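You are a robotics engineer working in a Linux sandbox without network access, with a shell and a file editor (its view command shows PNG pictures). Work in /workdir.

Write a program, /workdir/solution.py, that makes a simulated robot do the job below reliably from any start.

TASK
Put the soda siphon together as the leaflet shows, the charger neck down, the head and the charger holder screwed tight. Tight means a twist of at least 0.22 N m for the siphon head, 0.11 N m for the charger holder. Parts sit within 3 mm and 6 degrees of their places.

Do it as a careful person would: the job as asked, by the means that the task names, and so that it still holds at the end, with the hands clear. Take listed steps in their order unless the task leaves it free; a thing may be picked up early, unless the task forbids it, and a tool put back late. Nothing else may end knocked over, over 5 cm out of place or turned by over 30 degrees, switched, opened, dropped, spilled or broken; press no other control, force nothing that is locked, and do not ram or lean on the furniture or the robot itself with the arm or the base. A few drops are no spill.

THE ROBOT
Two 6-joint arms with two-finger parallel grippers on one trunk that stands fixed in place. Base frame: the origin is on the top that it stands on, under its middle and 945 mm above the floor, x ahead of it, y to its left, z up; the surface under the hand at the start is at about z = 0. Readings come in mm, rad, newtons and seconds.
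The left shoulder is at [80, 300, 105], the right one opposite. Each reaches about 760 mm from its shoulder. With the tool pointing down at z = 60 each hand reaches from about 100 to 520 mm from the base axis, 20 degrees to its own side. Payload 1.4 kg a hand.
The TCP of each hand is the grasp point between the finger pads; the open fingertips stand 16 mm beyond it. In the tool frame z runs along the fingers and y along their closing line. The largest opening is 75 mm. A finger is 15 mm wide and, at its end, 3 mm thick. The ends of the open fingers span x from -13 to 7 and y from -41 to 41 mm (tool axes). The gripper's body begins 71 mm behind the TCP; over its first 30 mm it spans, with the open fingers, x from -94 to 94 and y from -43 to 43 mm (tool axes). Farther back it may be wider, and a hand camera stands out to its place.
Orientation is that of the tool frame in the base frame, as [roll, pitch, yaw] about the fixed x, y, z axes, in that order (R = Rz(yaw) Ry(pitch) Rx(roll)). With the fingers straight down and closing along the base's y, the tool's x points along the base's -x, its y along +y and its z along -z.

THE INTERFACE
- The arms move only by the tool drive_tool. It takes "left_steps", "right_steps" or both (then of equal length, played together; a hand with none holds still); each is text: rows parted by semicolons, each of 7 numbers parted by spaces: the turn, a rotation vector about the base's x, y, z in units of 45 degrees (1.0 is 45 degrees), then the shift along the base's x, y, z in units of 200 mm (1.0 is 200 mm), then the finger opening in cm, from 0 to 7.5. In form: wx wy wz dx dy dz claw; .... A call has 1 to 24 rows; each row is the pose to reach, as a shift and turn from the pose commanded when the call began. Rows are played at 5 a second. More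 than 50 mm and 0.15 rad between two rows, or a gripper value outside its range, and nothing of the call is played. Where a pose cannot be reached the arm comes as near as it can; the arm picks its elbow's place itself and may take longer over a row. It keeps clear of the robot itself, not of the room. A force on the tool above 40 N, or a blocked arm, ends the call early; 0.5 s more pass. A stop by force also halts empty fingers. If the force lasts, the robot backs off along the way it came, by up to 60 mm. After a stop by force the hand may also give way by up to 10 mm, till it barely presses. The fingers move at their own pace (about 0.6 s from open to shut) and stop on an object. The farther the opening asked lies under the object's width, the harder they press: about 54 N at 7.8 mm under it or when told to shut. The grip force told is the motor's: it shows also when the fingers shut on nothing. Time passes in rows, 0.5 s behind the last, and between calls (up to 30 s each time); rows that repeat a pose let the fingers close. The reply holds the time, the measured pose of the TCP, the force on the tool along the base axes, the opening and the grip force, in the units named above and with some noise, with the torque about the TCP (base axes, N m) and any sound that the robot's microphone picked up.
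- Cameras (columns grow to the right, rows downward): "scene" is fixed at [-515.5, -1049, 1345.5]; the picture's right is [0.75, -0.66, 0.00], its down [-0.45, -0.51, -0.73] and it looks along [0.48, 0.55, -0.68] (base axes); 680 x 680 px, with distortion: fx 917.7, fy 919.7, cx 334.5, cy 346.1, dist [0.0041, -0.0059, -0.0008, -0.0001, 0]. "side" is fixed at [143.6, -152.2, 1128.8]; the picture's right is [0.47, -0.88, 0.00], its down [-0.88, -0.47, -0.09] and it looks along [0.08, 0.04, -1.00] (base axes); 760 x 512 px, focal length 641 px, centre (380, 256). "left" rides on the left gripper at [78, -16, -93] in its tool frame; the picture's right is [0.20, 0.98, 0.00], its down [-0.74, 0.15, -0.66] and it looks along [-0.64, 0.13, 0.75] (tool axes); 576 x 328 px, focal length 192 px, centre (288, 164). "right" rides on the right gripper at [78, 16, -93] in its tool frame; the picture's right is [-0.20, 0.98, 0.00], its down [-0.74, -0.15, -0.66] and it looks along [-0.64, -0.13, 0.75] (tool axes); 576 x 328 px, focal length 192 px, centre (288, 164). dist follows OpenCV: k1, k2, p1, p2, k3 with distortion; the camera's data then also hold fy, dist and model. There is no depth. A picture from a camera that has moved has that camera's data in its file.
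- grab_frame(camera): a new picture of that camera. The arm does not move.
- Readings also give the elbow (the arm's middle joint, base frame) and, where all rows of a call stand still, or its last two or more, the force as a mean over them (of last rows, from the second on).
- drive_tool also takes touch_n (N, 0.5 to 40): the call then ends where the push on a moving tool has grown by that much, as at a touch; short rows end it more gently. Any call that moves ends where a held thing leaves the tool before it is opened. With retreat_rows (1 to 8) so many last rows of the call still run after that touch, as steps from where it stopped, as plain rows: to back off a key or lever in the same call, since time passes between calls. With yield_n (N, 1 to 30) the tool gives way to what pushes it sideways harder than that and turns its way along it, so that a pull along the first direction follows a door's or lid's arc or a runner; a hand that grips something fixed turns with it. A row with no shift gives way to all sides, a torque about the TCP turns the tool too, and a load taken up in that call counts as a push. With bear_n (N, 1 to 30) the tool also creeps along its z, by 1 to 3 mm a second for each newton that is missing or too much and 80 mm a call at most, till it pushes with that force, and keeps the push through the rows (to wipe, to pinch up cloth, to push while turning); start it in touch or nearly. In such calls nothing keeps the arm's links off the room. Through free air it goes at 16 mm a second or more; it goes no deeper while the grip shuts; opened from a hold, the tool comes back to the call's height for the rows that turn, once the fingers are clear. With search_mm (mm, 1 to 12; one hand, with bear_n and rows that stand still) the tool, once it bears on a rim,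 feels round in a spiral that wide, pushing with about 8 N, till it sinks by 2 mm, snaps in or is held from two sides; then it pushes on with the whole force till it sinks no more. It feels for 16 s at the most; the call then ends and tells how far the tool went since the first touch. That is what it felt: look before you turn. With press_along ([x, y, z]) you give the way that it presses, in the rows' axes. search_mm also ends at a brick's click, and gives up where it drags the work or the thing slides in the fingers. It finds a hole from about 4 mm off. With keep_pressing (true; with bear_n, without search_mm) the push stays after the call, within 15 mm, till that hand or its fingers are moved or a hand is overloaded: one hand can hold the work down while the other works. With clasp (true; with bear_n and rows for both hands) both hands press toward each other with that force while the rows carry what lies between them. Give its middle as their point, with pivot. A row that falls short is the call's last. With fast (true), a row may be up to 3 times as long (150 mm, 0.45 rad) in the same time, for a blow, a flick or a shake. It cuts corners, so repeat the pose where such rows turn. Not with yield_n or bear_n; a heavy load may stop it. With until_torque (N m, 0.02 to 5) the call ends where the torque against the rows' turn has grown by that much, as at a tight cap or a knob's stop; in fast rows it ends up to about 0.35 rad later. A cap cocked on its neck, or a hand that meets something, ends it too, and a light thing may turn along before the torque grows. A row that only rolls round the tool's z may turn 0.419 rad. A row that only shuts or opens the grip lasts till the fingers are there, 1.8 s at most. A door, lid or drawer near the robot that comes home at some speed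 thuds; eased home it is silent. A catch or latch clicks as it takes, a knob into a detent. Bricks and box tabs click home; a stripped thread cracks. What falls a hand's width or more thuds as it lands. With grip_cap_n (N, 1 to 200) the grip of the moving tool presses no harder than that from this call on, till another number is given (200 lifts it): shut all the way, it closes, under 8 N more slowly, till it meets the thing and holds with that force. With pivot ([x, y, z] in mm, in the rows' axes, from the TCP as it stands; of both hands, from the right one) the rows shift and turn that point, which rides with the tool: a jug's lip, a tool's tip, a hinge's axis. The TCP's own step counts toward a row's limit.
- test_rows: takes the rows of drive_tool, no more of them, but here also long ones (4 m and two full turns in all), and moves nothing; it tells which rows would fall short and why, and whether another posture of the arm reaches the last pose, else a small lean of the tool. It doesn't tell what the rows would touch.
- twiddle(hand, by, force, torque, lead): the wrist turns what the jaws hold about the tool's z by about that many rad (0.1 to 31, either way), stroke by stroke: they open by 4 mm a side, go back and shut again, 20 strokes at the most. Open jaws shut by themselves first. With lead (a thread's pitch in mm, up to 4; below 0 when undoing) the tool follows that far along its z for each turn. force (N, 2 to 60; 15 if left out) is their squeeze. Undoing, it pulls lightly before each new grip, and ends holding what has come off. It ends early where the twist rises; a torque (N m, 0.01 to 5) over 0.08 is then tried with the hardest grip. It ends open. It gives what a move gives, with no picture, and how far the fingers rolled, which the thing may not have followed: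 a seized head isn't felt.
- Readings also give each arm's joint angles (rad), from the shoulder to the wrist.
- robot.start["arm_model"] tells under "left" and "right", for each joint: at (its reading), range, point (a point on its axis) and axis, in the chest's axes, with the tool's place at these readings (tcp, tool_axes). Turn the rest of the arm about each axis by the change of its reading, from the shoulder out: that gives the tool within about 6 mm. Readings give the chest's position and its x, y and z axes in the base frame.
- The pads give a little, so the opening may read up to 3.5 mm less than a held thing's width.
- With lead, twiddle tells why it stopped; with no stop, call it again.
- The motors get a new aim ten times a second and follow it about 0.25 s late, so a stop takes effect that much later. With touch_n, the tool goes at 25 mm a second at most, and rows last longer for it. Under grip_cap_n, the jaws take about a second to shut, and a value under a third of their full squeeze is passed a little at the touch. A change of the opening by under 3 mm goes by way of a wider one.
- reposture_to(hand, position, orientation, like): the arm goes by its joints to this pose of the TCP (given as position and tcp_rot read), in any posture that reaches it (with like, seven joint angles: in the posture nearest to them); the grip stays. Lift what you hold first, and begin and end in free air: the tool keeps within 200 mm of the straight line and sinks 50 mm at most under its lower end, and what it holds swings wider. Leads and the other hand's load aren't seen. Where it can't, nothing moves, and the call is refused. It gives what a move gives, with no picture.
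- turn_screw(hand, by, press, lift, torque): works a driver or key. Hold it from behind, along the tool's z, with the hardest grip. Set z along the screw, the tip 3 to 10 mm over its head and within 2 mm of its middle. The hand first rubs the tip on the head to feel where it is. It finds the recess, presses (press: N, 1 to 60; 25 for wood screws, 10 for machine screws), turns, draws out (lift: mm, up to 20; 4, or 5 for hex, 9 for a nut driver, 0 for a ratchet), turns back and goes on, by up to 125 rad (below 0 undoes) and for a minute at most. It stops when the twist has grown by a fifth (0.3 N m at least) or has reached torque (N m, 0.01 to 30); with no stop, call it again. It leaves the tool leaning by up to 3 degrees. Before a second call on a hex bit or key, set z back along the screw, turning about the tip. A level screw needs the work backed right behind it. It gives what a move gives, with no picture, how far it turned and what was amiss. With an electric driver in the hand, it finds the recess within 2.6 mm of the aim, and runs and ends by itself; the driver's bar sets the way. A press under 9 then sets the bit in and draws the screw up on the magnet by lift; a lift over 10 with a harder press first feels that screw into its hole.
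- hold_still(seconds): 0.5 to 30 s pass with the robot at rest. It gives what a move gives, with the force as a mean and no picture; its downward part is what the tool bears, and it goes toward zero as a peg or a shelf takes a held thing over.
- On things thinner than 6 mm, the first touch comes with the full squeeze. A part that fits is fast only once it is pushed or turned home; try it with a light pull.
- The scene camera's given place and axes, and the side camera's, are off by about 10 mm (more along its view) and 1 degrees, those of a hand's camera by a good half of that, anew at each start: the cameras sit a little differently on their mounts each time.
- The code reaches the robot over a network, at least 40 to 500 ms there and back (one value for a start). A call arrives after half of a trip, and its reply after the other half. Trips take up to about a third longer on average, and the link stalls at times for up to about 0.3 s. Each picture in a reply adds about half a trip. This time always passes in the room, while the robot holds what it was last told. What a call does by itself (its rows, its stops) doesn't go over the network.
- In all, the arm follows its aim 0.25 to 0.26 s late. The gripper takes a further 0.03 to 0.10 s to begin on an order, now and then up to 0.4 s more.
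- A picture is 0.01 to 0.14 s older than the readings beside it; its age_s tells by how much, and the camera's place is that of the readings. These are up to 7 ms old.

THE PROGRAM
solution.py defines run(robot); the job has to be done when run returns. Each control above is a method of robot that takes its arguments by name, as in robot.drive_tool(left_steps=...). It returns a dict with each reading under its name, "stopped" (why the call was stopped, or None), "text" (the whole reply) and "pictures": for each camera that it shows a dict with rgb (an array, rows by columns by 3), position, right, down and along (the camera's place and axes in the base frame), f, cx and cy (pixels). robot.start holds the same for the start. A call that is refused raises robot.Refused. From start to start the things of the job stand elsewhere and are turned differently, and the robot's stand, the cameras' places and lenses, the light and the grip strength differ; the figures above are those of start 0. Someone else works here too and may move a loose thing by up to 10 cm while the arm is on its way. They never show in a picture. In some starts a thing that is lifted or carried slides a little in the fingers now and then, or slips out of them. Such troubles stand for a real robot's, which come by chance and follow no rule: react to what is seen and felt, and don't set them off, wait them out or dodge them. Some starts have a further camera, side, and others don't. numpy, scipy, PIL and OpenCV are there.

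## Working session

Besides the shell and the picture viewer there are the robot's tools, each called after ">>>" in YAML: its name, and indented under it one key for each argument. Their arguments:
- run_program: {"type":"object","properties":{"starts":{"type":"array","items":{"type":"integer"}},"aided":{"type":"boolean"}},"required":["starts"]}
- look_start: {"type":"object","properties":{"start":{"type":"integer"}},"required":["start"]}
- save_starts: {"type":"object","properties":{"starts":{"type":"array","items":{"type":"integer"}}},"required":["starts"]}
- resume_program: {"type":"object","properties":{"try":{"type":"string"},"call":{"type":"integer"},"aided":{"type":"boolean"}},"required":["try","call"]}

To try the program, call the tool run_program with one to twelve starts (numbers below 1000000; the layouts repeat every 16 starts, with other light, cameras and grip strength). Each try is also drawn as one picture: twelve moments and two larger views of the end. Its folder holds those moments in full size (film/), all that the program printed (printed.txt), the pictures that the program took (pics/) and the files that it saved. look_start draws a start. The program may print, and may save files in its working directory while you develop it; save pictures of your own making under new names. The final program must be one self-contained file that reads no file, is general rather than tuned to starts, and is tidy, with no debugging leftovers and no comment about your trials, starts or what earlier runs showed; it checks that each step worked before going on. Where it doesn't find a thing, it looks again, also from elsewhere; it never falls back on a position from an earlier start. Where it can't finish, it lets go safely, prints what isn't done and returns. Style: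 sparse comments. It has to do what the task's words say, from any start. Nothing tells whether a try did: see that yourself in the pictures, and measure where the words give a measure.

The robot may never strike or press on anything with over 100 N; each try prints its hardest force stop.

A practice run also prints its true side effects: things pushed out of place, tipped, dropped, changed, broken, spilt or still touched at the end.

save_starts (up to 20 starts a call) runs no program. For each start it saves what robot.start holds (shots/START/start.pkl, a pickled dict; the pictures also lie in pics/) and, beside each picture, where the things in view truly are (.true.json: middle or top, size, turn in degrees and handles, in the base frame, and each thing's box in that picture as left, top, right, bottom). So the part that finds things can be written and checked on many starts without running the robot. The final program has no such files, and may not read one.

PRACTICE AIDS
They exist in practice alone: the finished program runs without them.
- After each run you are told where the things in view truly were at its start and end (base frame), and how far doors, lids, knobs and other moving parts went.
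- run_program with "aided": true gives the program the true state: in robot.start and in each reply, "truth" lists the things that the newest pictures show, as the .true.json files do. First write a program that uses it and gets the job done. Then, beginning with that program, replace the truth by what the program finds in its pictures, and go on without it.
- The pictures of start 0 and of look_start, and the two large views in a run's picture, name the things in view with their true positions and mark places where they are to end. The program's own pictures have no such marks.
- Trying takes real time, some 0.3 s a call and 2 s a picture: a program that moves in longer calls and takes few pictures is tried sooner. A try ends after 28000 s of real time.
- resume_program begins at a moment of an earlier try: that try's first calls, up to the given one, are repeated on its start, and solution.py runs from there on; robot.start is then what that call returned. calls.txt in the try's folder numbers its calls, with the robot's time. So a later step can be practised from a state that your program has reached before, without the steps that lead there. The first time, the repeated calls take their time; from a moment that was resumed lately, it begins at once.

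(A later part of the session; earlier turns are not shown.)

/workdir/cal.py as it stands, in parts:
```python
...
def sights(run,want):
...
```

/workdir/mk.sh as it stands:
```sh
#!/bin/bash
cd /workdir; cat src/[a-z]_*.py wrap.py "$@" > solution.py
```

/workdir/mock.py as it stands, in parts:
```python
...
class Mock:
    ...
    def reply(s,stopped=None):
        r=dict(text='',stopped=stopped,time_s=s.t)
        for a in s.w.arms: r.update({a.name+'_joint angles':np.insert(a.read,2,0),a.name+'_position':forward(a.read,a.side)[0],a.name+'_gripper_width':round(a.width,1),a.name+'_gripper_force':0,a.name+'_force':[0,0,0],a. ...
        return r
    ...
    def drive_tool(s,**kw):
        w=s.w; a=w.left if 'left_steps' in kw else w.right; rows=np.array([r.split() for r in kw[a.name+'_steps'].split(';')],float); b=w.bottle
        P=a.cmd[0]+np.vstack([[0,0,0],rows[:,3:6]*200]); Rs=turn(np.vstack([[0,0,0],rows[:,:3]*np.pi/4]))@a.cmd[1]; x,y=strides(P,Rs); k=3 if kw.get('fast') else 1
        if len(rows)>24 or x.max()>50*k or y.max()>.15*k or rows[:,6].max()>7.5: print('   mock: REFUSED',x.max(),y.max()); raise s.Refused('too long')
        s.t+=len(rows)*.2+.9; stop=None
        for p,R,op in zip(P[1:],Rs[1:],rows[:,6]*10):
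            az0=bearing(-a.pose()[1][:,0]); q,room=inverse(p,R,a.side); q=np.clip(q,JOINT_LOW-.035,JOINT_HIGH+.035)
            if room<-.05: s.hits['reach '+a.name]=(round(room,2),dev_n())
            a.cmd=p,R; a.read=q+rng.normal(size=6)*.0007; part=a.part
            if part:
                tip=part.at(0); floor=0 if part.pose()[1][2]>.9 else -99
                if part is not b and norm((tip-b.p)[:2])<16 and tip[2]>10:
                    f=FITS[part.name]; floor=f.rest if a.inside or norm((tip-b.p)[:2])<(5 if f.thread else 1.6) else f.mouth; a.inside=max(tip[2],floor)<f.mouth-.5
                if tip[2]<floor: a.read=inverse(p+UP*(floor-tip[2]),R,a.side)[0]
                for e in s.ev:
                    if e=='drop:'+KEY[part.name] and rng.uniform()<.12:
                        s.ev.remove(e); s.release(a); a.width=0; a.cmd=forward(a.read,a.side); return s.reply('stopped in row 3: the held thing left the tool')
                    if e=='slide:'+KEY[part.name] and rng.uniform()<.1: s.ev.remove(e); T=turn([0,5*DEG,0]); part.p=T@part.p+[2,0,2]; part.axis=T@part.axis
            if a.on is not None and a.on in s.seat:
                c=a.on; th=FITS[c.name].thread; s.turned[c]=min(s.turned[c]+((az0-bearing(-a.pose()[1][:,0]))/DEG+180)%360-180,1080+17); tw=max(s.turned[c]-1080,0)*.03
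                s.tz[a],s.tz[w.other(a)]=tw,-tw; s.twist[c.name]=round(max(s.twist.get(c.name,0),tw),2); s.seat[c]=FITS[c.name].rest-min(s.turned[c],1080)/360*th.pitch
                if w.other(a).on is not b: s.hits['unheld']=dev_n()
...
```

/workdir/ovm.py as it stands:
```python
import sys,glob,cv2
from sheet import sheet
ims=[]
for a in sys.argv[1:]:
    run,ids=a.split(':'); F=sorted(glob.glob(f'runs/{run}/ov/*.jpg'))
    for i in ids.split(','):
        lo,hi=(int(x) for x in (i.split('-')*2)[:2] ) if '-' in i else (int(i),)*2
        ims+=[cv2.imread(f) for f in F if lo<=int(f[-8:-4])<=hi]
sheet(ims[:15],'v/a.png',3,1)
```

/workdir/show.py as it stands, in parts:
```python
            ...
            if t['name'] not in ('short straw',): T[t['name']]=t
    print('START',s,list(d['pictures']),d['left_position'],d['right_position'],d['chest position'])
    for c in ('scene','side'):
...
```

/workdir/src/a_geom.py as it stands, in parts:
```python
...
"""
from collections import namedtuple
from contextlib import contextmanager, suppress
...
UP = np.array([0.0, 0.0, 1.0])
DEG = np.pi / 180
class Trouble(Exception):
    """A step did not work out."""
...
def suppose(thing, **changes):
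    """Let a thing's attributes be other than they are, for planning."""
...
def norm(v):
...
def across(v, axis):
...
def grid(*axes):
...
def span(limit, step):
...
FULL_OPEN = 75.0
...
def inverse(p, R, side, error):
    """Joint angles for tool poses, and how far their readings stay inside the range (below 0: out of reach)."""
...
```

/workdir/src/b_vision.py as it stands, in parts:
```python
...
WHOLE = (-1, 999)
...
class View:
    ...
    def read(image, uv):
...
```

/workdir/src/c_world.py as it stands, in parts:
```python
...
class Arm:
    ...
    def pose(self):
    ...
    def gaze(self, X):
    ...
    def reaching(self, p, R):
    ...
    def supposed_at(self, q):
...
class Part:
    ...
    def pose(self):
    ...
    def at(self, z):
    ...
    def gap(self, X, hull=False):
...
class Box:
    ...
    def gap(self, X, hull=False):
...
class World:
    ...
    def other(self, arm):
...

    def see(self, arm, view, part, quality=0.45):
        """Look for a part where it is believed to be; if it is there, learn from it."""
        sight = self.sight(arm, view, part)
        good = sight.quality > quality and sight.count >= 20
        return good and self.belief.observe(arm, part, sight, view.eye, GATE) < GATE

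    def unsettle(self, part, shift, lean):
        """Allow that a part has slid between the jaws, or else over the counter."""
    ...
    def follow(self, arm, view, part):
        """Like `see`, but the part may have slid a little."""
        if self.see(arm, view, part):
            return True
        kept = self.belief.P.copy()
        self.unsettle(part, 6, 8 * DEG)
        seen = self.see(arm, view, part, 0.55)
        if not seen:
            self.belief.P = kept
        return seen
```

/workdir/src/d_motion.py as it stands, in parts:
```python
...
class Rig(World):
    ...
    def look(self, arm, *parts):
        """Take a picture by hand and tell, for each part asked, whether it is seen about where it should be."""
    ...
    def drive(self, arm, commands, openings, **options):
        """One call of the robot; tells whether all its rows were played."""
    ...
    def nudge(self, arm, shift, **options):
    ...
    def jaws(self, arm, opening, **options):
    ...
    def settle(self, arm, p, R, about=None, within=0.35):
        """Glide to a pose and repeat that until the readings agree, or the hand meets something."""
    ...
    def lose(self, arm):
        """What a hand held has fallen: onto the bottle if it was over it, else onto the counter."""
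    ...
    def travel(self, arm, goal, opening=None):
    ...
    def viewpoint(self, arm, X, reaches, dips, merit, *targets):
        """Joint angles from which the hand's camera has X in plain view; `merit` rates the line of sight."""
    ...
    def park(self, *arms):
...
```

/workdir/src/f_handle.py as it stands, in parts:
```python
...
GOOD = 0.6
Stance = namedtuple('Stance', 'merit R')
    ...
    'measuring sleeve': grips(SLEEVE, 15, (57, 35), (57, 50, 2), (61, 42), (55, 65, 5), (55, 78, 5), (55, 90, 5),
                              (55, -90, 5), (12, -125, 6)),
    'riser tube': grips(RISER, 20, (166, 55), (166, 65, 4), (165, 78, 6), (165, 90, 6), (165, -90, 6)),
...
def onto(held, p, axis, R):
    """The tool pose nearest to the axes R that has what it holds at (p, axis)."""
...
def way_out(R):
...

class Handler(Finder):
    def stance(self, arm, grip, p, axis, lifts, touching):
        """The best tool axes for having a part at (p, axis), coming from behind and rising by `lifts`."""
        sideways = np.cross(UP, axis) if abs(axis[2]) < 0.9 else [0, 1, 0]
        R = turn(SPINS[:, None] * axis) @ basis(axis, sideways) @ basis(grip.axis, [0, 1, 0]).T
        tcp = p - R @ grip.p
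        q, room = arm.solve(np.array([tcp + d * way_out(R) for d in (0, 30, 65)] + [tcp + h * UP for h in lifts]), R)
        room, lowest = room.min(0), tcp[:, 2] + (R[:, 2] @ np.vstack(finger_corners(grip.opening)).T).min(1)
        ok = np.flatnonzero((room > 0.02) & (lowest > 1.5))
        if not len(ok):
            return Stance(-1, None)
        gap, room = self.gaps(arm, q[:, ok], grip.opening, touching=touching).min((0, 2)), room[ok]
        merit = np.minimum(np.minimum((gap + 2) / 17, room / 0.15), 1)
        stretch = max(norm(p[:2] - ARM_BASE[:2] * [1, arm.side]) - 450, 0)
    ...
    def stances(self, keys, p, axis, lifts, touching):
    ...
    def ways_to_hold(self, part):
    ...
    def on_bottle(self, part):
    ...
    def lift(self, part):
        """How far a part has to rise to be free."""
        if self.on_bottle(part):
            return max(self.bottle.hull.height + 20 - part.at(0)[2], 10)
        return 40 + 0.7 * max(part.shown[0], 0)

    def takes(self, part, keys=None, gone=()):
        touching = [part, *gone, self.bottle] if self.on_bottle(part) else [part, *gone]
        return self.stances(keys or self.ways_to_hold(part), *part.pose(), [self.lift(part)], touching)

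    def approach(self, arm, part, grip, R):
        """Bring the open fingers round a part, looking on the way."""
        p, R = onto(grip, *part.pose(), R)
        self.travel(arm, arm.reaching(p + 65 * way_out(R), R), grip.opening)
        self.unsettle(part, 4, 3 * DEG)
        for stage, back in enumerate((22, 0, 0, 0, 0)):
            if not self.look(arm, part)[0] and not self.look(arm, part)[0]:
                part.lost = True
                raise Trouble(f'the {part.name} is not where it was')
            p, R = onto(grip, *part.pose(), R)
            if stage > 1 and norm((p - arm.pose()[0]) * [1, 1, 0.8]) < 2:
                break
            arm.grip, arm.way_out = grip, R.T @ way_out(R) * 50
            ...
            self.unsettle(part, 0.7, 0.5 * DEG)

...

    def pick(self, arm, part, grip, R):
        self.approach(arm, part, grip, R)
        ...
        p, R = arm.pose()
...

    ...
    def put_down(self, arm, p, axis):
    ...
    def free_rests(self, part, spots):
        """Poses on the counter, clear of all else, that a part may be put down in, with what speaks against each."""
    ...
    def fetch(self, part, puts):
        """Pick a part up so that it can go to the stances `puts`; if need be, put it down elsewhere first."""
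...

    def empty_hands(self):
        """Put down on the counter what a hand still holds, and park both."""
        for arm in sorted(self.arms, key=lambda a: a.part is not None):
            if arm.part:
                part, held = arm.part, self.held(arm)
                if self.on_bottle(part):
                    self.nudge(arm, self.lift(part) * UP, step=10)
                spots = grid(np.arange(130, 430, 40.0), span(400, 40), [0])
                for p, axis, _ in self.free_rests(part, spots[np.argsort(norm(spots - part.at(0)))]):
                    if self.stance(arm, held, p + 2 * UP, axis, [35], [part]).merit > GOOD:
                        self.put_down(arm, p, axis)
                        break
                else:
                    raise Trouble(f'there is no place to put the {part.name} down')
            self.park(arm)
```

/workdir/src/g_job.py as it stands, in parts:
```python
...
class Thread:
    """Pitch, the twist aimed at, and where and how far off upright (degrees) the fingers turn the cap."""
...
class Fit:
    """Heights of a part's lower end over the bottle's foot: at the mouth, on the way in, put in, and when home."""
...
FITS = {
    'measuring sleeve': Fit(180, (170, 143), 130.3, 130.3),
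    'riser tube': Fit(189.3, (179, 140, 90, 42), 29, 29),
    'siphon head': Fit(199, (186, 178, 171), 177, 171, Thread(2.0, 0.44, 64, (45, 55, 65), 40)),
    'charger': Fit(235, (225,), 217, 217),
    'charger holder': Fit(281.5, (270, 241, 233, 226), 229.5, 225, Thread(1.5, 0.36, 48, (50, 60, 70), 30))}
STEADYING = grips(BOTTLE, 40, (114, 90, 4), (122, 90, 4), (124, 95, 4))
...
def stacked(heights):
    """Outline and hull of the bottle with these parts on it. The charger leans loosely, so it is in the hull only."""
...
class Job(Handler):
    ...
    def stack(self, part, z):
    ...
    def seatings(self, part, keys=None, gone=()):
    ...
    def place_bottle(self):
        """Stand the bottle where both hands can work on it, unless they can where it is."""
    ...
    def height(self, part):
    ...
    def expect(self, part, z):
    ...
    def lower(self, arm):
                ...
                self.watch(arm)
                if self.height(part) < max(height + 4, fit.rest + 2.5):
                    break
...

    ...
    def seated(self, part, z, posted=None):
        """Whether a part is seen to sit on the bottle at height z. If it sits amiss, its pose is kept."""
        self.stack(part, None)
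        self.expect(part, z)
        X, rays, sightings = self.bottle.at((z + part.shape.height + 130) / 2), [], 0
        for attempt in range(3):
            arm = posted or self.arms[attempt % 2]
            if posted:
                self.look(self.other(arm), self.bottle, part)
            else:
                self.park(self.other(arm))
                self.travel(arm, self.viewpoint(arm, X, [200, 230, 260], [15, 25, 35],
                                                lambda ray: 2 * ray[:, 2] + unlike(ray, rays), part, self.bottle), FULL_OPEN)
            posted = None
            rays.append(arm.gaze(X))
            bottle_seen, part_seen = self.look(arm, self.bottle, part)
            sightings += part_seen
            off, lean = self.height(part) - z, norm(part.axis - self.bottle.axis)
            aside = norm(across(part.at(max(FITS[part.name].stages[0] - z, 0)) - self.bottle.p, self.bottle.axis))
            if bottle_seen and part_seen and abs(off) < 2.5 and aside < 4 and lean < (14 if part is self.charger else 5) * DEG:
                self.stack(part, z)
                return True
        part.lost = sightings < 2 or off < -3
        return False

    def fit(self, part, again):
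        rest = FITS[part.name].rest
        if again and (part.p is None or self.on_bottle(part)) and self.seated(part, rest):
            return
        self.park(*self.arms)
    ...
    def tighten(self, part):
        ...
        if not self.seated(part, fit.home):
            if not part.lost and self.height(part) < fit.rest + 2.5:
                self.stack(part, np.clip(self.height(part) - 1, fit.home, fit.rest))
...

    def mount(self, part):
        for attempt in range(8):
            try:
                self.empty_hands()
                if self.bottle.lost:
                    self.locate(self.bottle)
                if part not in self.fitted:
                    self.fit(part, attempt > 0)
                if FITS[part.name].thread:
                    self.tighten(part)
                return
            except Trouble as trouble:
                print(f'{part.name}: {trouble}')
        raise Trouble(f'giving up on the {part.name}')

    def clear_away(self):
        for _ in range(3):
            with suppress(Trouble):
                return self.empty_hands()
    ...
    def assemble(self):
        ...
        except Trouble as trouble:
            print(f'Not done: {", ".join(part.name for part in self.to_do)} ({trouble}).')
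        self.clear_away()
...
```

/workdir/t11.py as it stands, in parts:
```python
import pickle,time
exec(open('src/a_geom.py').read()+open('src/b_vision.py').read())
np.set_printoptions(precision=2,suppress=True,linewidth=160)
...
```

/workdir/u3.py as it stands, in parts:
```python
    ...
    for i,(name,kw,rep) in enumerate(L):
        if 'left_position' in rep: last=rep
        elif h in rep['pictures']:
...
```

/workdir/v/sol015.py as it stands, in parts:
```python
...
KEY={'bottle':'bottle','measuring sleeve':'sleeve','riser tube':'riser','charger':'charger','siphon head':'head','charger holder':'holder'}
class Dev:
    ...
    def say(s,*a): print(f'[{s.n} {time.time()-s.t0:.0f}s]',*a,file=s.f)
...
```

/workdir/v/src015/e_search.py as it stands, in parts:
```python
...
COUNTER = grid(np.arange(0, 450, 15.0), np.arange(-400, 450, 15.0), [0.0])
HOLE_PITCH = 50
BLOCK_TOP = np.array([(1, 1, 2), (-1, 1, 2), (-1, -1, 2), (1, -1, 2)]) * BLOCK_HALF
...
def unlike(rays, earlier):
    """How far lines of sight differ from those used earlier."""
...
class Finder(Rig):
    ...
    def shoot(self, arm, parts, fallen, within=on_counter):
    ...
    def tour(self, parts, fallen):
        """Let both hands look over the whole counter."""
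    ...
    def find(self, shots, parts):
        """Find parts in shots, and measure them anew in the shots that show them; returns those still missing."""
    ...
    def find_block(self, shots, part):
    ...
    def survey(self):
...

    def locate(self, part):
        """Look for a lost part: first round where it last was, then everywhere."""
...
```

```bash
cd /workdir && python3 ovm.py 015_start185:30-45
```

```text
(no output)
```

View /workdir/v/a.png

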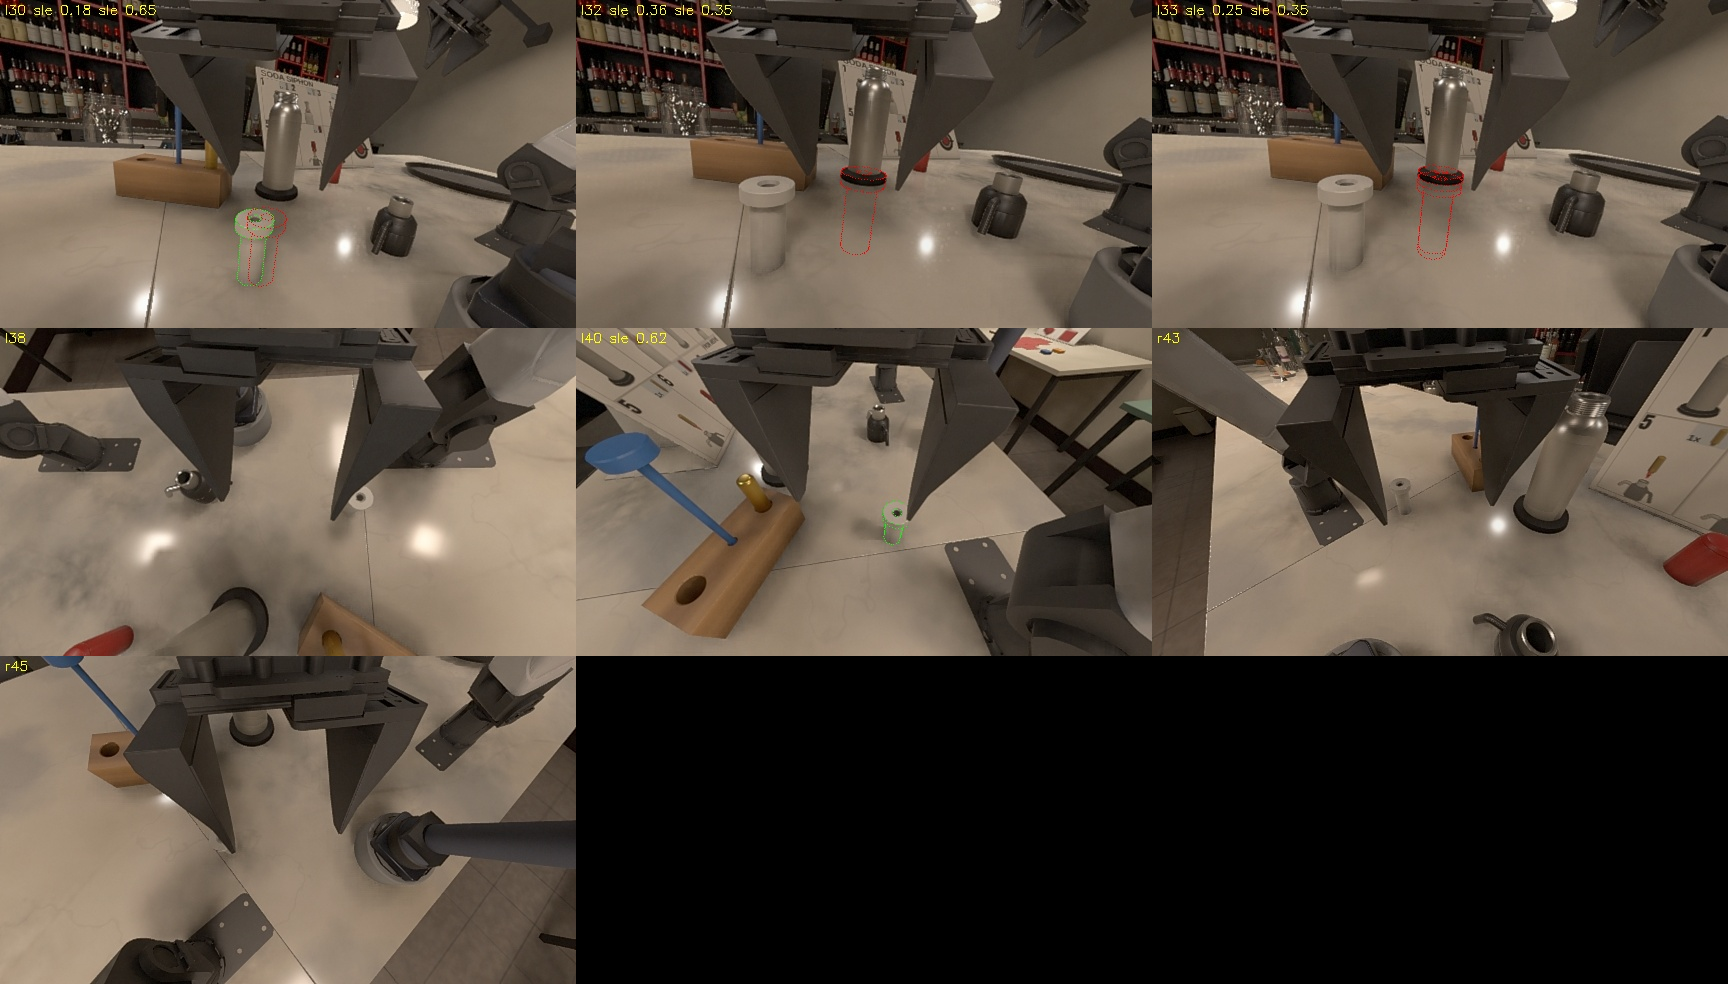

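```bash
cd /workdir && cat > ed.py <<'E'
def sub(f,a,b,n=1):
    s=open('/workdir/src/'+f).read(); assert s.count(a)>=1,(f,a); assert n==0 or s.count(a)==n,(f,a,s.count(a)); open('/workdir/src/'+f,'w').write(s.replace(a,b))
def between(f,a,b,new):
    s=open('/workdir/src/'+f).read(); i=s.index(a); j=len(s) if b is None else s.index(b,i); open('/workdir/src/'+f,'w').write(s[:i]+new+s[j:])
E
python3 - <<'E'
exec(open('/workdir/ed.py').read())
sub('a_geom.py','from collections import namedtuple','from collections import Counter, namedtuple')
sub('c_world.py','''    def see(self, arm, view, part, quality=0.45):
        """Look for a part where it is believed to be; if it is there, learn from it."""
        sight = self.sight(arm, view, part)
        good = sight.quality > quality and sight.count >= 20
''','''    def see(self, arm, view, part, stricter=0):
        """Look for a part where it is believed to be; if it is there, learn from it."""
        sight = self.sight(arm, view, part)
        sure = part.arm or part is self.bottle and sight.count > 60
        good = sight.quality > (0.38 if sure else 0.44) + stricter and sight.count >= 20
''')
sub('c_world.py','self.see(arm, view, part, 0.55)','self.see(arm, view, part, 0.1)')
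between('e_search.py','    def locate(self',None,'''    def peer(self, part, shots, spot):
        """Add shots of a spot on the counter, pausing after each hand's."""
        spot, rays = across(spot, UP), []
        for arm in sorted(self.arms, key=lambda a: -a.side * spot[1]):
            before = len(shots)
            for _ in range(2):
                with suppress(Trouble):
                    q = self.viewpoint(arm, spot + 20 * UP, [290, 340], [38, 50, 62, 74],
                                       lambda ray: unlike(ray, rays) - ray[:, 2])
                    self.travel(arm, q, FULL_OPEN)
                    shots.append(self.shoot(arm, [part], True, lambda X: norm(X - spot) < 280))
                    rays.append(arm.gaze(spot))
            if len(shots) > before:
                self.park(arm)
                yield

    def search(self, part, shots):
        """Add shots, pausing now and then: of a part's last place, the whole counter and its fringes."""
        followed = []

        def follow_up():
            clues = [s for shot in shots for s in shot.sights[part]
                     if s.merit > 0.4 and all(norm(s.pivot - spot) > 50 for spot in followed)]
            if clues:
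                followed.append(max(clues, key=lambda s: s.merit).pivot)
                yield from self.peer(part, shots, followed[-1])

        if part.p is not None and part is not self.bottle:
            yield from self.peer(part, shots, part.at(part.shape.height / 2))
            yield from follow_up()
        shots += self.tour([part], True)
        yield
        yield from follow_up()
        for spot in FRINGES if part is not self.bottle else ():
            yield from self.peer(part, shots, spot)
            yield from follow_up()

    def locate(self, part):
        shots = []
        if all(self.find(shots, [part]) for _ in self.search(part, shots)):
            raise Trouble(f'the {part.name} is nowhere to be seen')
        if part.shown != WHOLE and (self.block.p is None or self.block.gap(part.at(8)) > -8):
            self.find_block(shots, part)
''')
sub('e_search.py','HOLE_PITCH = 50','FRINGES = np.array([(x, side * y, 0.0) for x, y in ((40, 140), (480, 170), (260, 500)) for side in (1, -1)])\nHOLE_PITCH = 50')
sub('f_handle.py','''(55, -90, 5), (12, -125, 6)),''','''(55, -90, 5), (30, 90, 4), (14, -105, 4), (14, 90, 4)),''')
sub('f_handle.py','''class Handler(Finder):
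''','''class Handler(Finder):
    def __init__(self, robot):
        super().__init__(robot)
        self.setbacks = Counter()

''')
sub('f_handle.py','''        return self.stances(keys or self.ways_to_hold(part), *part.pose(), [self.lift(part)], touching)
''','''        takes = self.stances(self.ways_to_hold(part), *part.pose(), [self.lift(part)], touching)
        return {key: Stance(merit * 0.6 ** self.setbacks[key], R) for key, (merit, R) in takes.items()}
''')
sub('f_handle.py','def takes(self, part, keys=None, gone=()):','def takes(self, part, gone=()):')
between('f_handle.py','        for stage, back in enumerate((22','    def pick(self','''        for stage, back in enumerate((22, 0, 0, 0, 0, 0)):
            if not self.look(arm, part)[0] and not self.look(arm, part)[0]:
                part.lost = True
                raise Trouble(f'the {part.name} is not where it was')
            p, R = onto(grip, *part.pose(), R)
            if stage > 1 and norm((p - arm.pose()[0]) * [1, 1, 0.8]) < stage:
                return
            arm.grip, arm.way_out = grip, R.T @ way_out(R) * 50
            self.settle(arm, p + back * way_out(R), R, within=1.5 if back else 0.7)
            self.unsettle(part, 0.7, 0.5 * DEG)
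        self.setbacks[arm, grip] += 1
        raise Trouble(f'the {arm.name} hand does not get round the {part.name}')

    def shut(self, arm, part):
        for _ in range(2):
            self.jaws(arm, 0, grip_cap_n=arm.grip.force)
            if abs(arm.width - arm.grip.width + 1.5) < 3:
                return
        self.setbacks[arm, arm.grip] += 0.5
        part.lost = True
        raise Trouble(f'the {arm.name} hand has not got the {part.name}')

''')
between('f_handle.py','    def empty_hands(self',None,'''    def empty_hands(self):
        """Put down on the counter what a hand still holds, and park both."""
        for arm in self.arms:
            if arm.part:
                part, held = arm.part, self.held(arm)
                with suppress(Trouble):
                    self.park(self.other(arm))
                if self.on_bottle(part):
                    self.nudge(arm, self.lift(part) * UP, step=10)
                spots = grid(np.arange(130, 430, 40.0), span(400, 40), [0])
                for p, axis, _ in self.free_rests(part, spots[np.argsort(norm(spots - part.at(0)))]):
                    if self.stance(arm, held, p + 2 * UP, axis, [35], [part]).merit > GOOD:
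                        self.put_down(arm, p, axis)
                        break
                else:
                    raise Trouble(f'there is no place to put the {part.name} down')
        self.park(*self.arms)
''')
sub('f_handle.py','return max(self.bottle.hull.height + 20 - part.at(0)[2], 10)','return max(self.bottle.hull.height + 20 - part.at(0)[2], 1)')
sub('g_job.py',"Fit(199, (186, 178, 171), 177, 171, Thread(2.0, 0.44, 64, (45, 55, 65), 40))","Fit(199, (186, 179, 172), 178, 172, Thread(2.0, 0.44, 63, (45, 55, 65), 40))")
sub('g_job.py',"Fit(235, (225,), 217, 217)","Fit(235.5, (225,), 217.5, 217.5)")
sub('g_job.py',"Fit(281.5, (270, 241, 233, 226), 229.5, 225,","Fit(282, (270, 242, 234, 227), 230.8, 226.3,")
sub('g_job.py','max(height + 4, fit.rest + 2.5)','max(height + 4, fit.rest + 3)')
between('g_job.py','        self.stack(part, None)\n        self.expect(part, z)','    def fit(self','''        self.stack(part, None)
        X, rays, sightings = self.bottle.at((z + part.shape.height + 130) / 2), [], []
        for attempt in range(3):
            self.expect(part, z)
            arm = posted or self.arms[attempt % 2]
            if posted:
                self.look(self.other(arm), self.bottle, part)
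            else:
                self.park(self.other(arm))
                self.travel(arm, self.viewpoint(arm, X, [200, 230, 260], [15, 25, 35],
                                                lambda ray: 2 * ray[:, 2] + unlike(ray, rays), part, self.bottle), FULL_OPEN)
            posted = None
            rays.append(arm.gaze(X))
            bottle_seen, part_seen = self.look(arm, self.bottle, part)
            off, lean = self.height(part) - z, norm(part.axis - self.bottle.axis)
            aside = norm(across(part.at(max(FITS[part.name].stages[0] - z, 0)) - self.bottle.p, self.bottle.axis))
            if bottle_seen and part_seen and abs(off) < 3 and aside < 4 and lean < (14 if part is self.charger else 5) * DEG:
                self.stack(part, z)
                return True
            if part_seen and off > -3:
                sightings.append(part.pose())
        part.lost = len(sightings) < 2
        if sightings:
            part.p, part.axis = np.mean(sightings, 0)
        return False

''')
sub('g_job.py','self.height(part) < fit.rest + 2.5','self.height(part) < fit.rest + 3')
between('g_job.py','    def mount(self','    def clear_away','''    def mount(self, part):
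        troubles = Counter()
        while troubles.total() < 14 and max(troubles.values(), default=0) < 5:
            try:
                self.empty_hands()
                if self.bottle.lost:
                    self.locate(self.bottle)
                if part not in self.fitted:
                    self.fit(part, bool(troubles))
                if FITS[part.name].thread:
                    self.tighten(part)
                return
            except Trouble as trouble:
                troubles[str(trouble)] += 1
                print(f'{part.name}: {trouble}')
        raise Trouble(f'giving up on the {part.name}')

''')
s=open('/workdir/mock.py').read()
s=s.replace('inverse(p,R,a.side)','inverse(p,R,a.side,0)').replace('inverse(p+UP*(floor-tip[2]),R,a.side)','inverse(p+UP*(floor-tip[2]),R,a.side,0)').replace("a.name+'_force':[0,0,0]","a.name+'_force':[0,0,0]")
open('/workdir/mock.py','w').write(s)
E
./mk.sh; python3 --version; (OMP_NUM_THREADS=1 python3 mock.py 10 1 > v/m10.txt 2>&1 &); OMP_NUM_THREADS=1 python3 mock.py 12 1; sleep 20; cat v/m10.txt
```

```text
Python 3.13.15
12 1 [] seated 5 {'siphon head': 0.51, 'charger holder': np.float64(0.38)} hits {} sim 577 calls 364 cpu 136 unused []
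maxrss 244
10 1 [] seated 5 {'siphon head': 0.51, 'charger holder': np.float64(0.47)} hits {} sim 575 calls 362 cpu 128 unused []
maxrss 248
```

```bash
cd /workdir && cat > x5.py <<'E'
def HOOK(w,dev):
    rng=np.random.default_rng(int(abs(dev.start['left_position'][0]*1000+dev.start['right_position'][1]*37))); drive=w.drive; st={'armed':False}
    def drive2(arm,commands,openings,**o):
        if st['armed'] and arm.part:
            st['armed']=False; n=len(commands); k=int(rng.integers(1,max(n-1,2))); part=arm.part; commands=commands[:k+2]; op=np.array(openings[:k+2],float); op[k:]=arm.grip.width+8
            with arm.supposed_at(commands[min(k,len(commands)-1)]-arm.lead+arm.bias): st['at']=part.at(part.shape.height/2); low=min(part.at(0)[2],part.at(part.shape.height)[2])
            dev.say('DROP',part.name,'row',k,n,'at',st['at'],'low %.0f'%low); arm.opening=op[-1]
            try: drive(arm,commands,op); arm.opening=0; drive(arm,commands[-1:].repeat(2,0),[0,0])
            finally:
                if arm.part: w.lose(arm)
            raise Trouble('dropped')
        return drive(arm,commands,openings,**o)
    w.drive=drive2
    def assemble():
        w.survey(); w.place_bottle()
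        for part in w.parts[1:]:
            for _ in range(4):
                try:
                    w.empty_hands()
                    if w.bottle.lost: w.locate(w.bottle)
                    if part.lost: w.locate(part)
                    with suppose(w.bottle,**stacked({p:FITS[p.name].home for p in w.parts[1:w.parts.index(part)]})):
                        arm=w.fetch(part,w.seatings(part)); held=w.held(arm); R=w.seatings(part,[(arm,held)])[arm,held].R; st['armed']=True
                        w.travel(arm,arm.reaching(*onto(part,w.bottle.at(FITS[part.name].mouth+25),UP,R)))
                except Trouble as e:
                    st['armed']=False
                    if 'dropped' in str(e) or 'slipped' in str(e): break
            try: w.empty_hands(); w.locate(part); t=dev.T[KEY[part.name]]; dev.say('FOUND',part.name,part.at(part.shape.height/2),part.axis,'true',t['centre'],t['tilt'],'scatter %.0f'%norm((part.at(part.shape.height/2)-st.get('at',0))[:2]))
            except Trouble as e: dev.say('MISSING',part.name,e)
        try:
            while w.to_do:
                if w.to_do[0].p is None: raise Trouble('missing')
                w.mount(w.to_do[0]); print(f'The {w.to_do.pop(0).name} is in place.')
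        except Trouble as e:
            print('Not done',w.to_do[0].name,e)
            for part in w.to_do[1:]:
                if part.p is None: continue
                try: w.empty_hands(); w.fetch(part,w.seatings(part)); dev.say('FETCHED',part.name)
                except Trouble as e: dev.say('UNFETCHED',part.name,e)
        w.clear_away()
    w.assemble=assemble
E
./mk.sh x5.py; (OMP_NUM_THREADS=1 timeout 570 python3 mock.py 13 1 > v/m13.txt 2>&1 &); OMP_NUM_THREADS=1 timeout 570 python3 mock.py 14 1; sleep 30; cat v/m13.txt; grep -E "DROP|FOUND|MISS|TROUB|FETCH" runs/m1[34]_1/dev.txt | cut -c1-200
```

```text
14 1 [] seated 0 {} hits {} sim 298 calls 175 cpu 95 unused []
        mock: lying measuring sleeve [320.  87.  14.] 349
        mock: lying riser tube [296. 201.   9.] 312
        mock: lying siphon head [ 232. -104.   23.] 276
        mock: lying charger [365. 287.   9.] 145
        mock: lying charger holder [264. 139.  17.] 111
     measuring sleeve: neither hand can take the measuring sleeve to its place
     measuring sleeve: neither hand can take the measuring sleeve to its place
     measuring sleeve: neither hand can take the measuring sleeve to its place
     measuring sleeve: neither hand can take the measuring sleeve to its place
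     measuring sleeve: neither hand can take the measuring sleeve to its place
     Not done measuring sleeve giving up on the measuring sleeve
        mock: lying siphon head [209. -79.  23.] 0
maxrss 244
13 1 [] seated 0 {} hits {} sim 370 calls 219 cpu 124 unused []
        mock: lying measuring sleeve [271.  97.  14.] 96
        mock: lying riser tube [358. 223.   9.] 59
        mock: lying siphon head [256. -63.  23.] 295
        mock: lying charger [301. 151.   9.] 286
        mock: lying charger holder [255. 220.  17.] 247
     measuring sleeve: neither hand can take the measuring sleeve to its place
     measuring sleeve: neither hand can take the measuring sleeve to its place
     measuring sleeve: neither hand can take the measuring sleeve to its place
     measuring sleeve: neither hand can take the measuring sleeve to its place
     measuring sleeve: neither hand can take the measuring sleeve to its place
     Not done measuring sleeve giving up on the measuring sleeve
        mock: lying riser tube [412. 238.   9.] 90
        mock: lying siphon head [255. -41.  23.] 135
        mock: lying charger holder [213. 238.  17.] 90
maxrss 247
runs/m13_1/dev.txt:[61 52s] DROP measuring sleeve row 2 10 at [269.5  99.9 168.4] low 139
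runs/m13_1/dev.txt:[63 52s] TROUBLE travel the measuring sleeve slipped out of the left hand
runs/m13_1/dev.txt:[72 59s] FOUND measuring sleeve [268.8 101.6  13.8] [-0.1  1.   0.1] true [271.  97.  14.] 85 scatter 2
runs/m13_1/dev.txt:[82 62s] DROP riser tube row 8 14 at [350.7 255.6 306.8] low 225
runs/m13_1/dev.txt:[84 62s] TROUBLE travel the riser tube slipped out of the left hand
runs/m13_1/dev.txt:[93 66s] FOUND riser tube [354.3 220.5   8.7] [0.5 0.9 0.1] true [358. 223.   9.] 86 scatter 35
runs/m13_1/dev.txt:[103 69s] DROP siphon head row 1 15 at [253.8 -59.6 130.1] low 98
runs/m13_1/dev.txt:[105 69s] TROUBLE travel the siphon head slipped out of the left hand
runs/m13_1/dev.txt:[114 73s] FOUND siphon head [256.6 -64.2  23.7] [ 0.4 -0.9 -0.1] true [256. -63.  23.] 97 scatter 5
runs/m13_1/dev.txt:[125 76s] DROP charger row 6 10 at [314.7 189.  304.5] low 273
runs/m13_1/dev.txt:[127 76s] TROUBLE travel the charger slipped out of the left hand
runs/m13_1/dev.txt:[136 79s] FOUND charger [300.3 152.5   9.2] [ 0.3 -1.  -0. ] true [301. 151.   9.] 90 scatter 39
runs/m13_1/dev.txt:[146 82s] DROP charger holder row 9 11 at [331.1  83.  338. ] low 306
runs/m13_1/dev.txt:[148 83s] TROUBLE travel the charger holder slipped out of the left hand
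runs/m13_1/dev.txt:[157 87s] FOUND charger holder [254.7 219.6  16.8] [-0.4 -0.9 -0. ] true [255. 220.  17.] 90 scatter 157
runs/m13_1/dev.txt:[157 105s] TROUBLE mount giving up on the measuring sleeve
runs/m13_1/dev.txt:[167 108s] FETCHED riser tube
runs/m13_1/dev.txt:[187 117s] FETCHED siphon head
runs/m13_1/dev.txt:[198 120s] UNFETCHED charger neither hand can take the charger to its place
runs/m13_1/dev.txt:[208 122s] FETCHED charger holder
runs/m14_1/dev.txt:[58 45s] DROP measuring sleeve row 9 13 at [309.4  66.7 258. ] low 229
runs/m14_1/dev.txt:[60 45s] TROUBLE travel the measuring sleeve slipped out of the left hand
runs/m14_1/dev.txt:[69 54s] FOUND measuring sleeve [318.   89.   13.8] [ 1.  -0.2  0.1] true [320.  87.  14.] 85 scatter 24
runs/m14_1/dev.txt:[79 57s] DROP riser tube row 7 14 at [316.2 234.3 309.3] low 225
runs/m14_1/dev.txt:[81 57s] TROUBLE travel the riser tube slipped out of the left hand
runs/m14_1/dev.txt:[90 61s] FOUND riser tube [292.3 198.7  11.1] [ 0.7 -0.7  0. ] true [296. 201.   9.] 86 scatter 43
runs/m14_1/dev.txt:[100 64s] DROP siphon head row 3 12 at [ 229.7 -100.3  207.6] low 177
runs/m14_1/dev.txt:[102 64s] TROUBLE travel the siphon head slipped out of the left hand
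runs/m14_1/dev.txt:[113 68s] FOUND siphon head [ 229.3 -103.3   24. ] [ 0.1 -1.  -0.1] true [ 232. -104.   23.] 97 scatter 3
runs/m14_1/dev.txt:[123 70s] DROP charger row 3 14 at [349.5 299.4 239.8] low 208
runs/m14_1/dev.txt:[125 70s] TROUBLE travel the charger slipped out of the left hand
runs/m14_1/dev.txt:[134 74s] FOUND charger [359.6 287.8   9.1] [-0.8  0.6 -0. ] true [365. 287.   9.] 90 scatter 15
runs/m14_1/dev.txt:[144 76s] DROP charger holder row 8 13 at [279.2 134.3 337. ] low 305
runs/m14_1/dev.txt:[146 76s] TROUBLE travel the charger holder slipped out of the left hand
runs/m14_1/dev.txt:[155 80s] FOUND charger holder [261.7 139.7  16.8] [-0.4  0.9  0. ] true [264. 139.  17.] 90 scatter 18
runs/m14_1/dev.txt:[155 89s] TROUBLE mount giving up on the measuring sleeve
runs/m14_1/dev.txt:[155 89s] UNFETCHED riser tube neither hand can take the riser tube to its place
runs/m14_1/dev.txt:[165 91s] FETCHED siphon head
runs/m14_1/dev.txt:[175 94s] UNFETCHED charger neither hand can take the charger to its place
runs/m14_1/dev.txt:[175 95s] UNFETCHED charger holder neither hand can take the charger holder to its place
```

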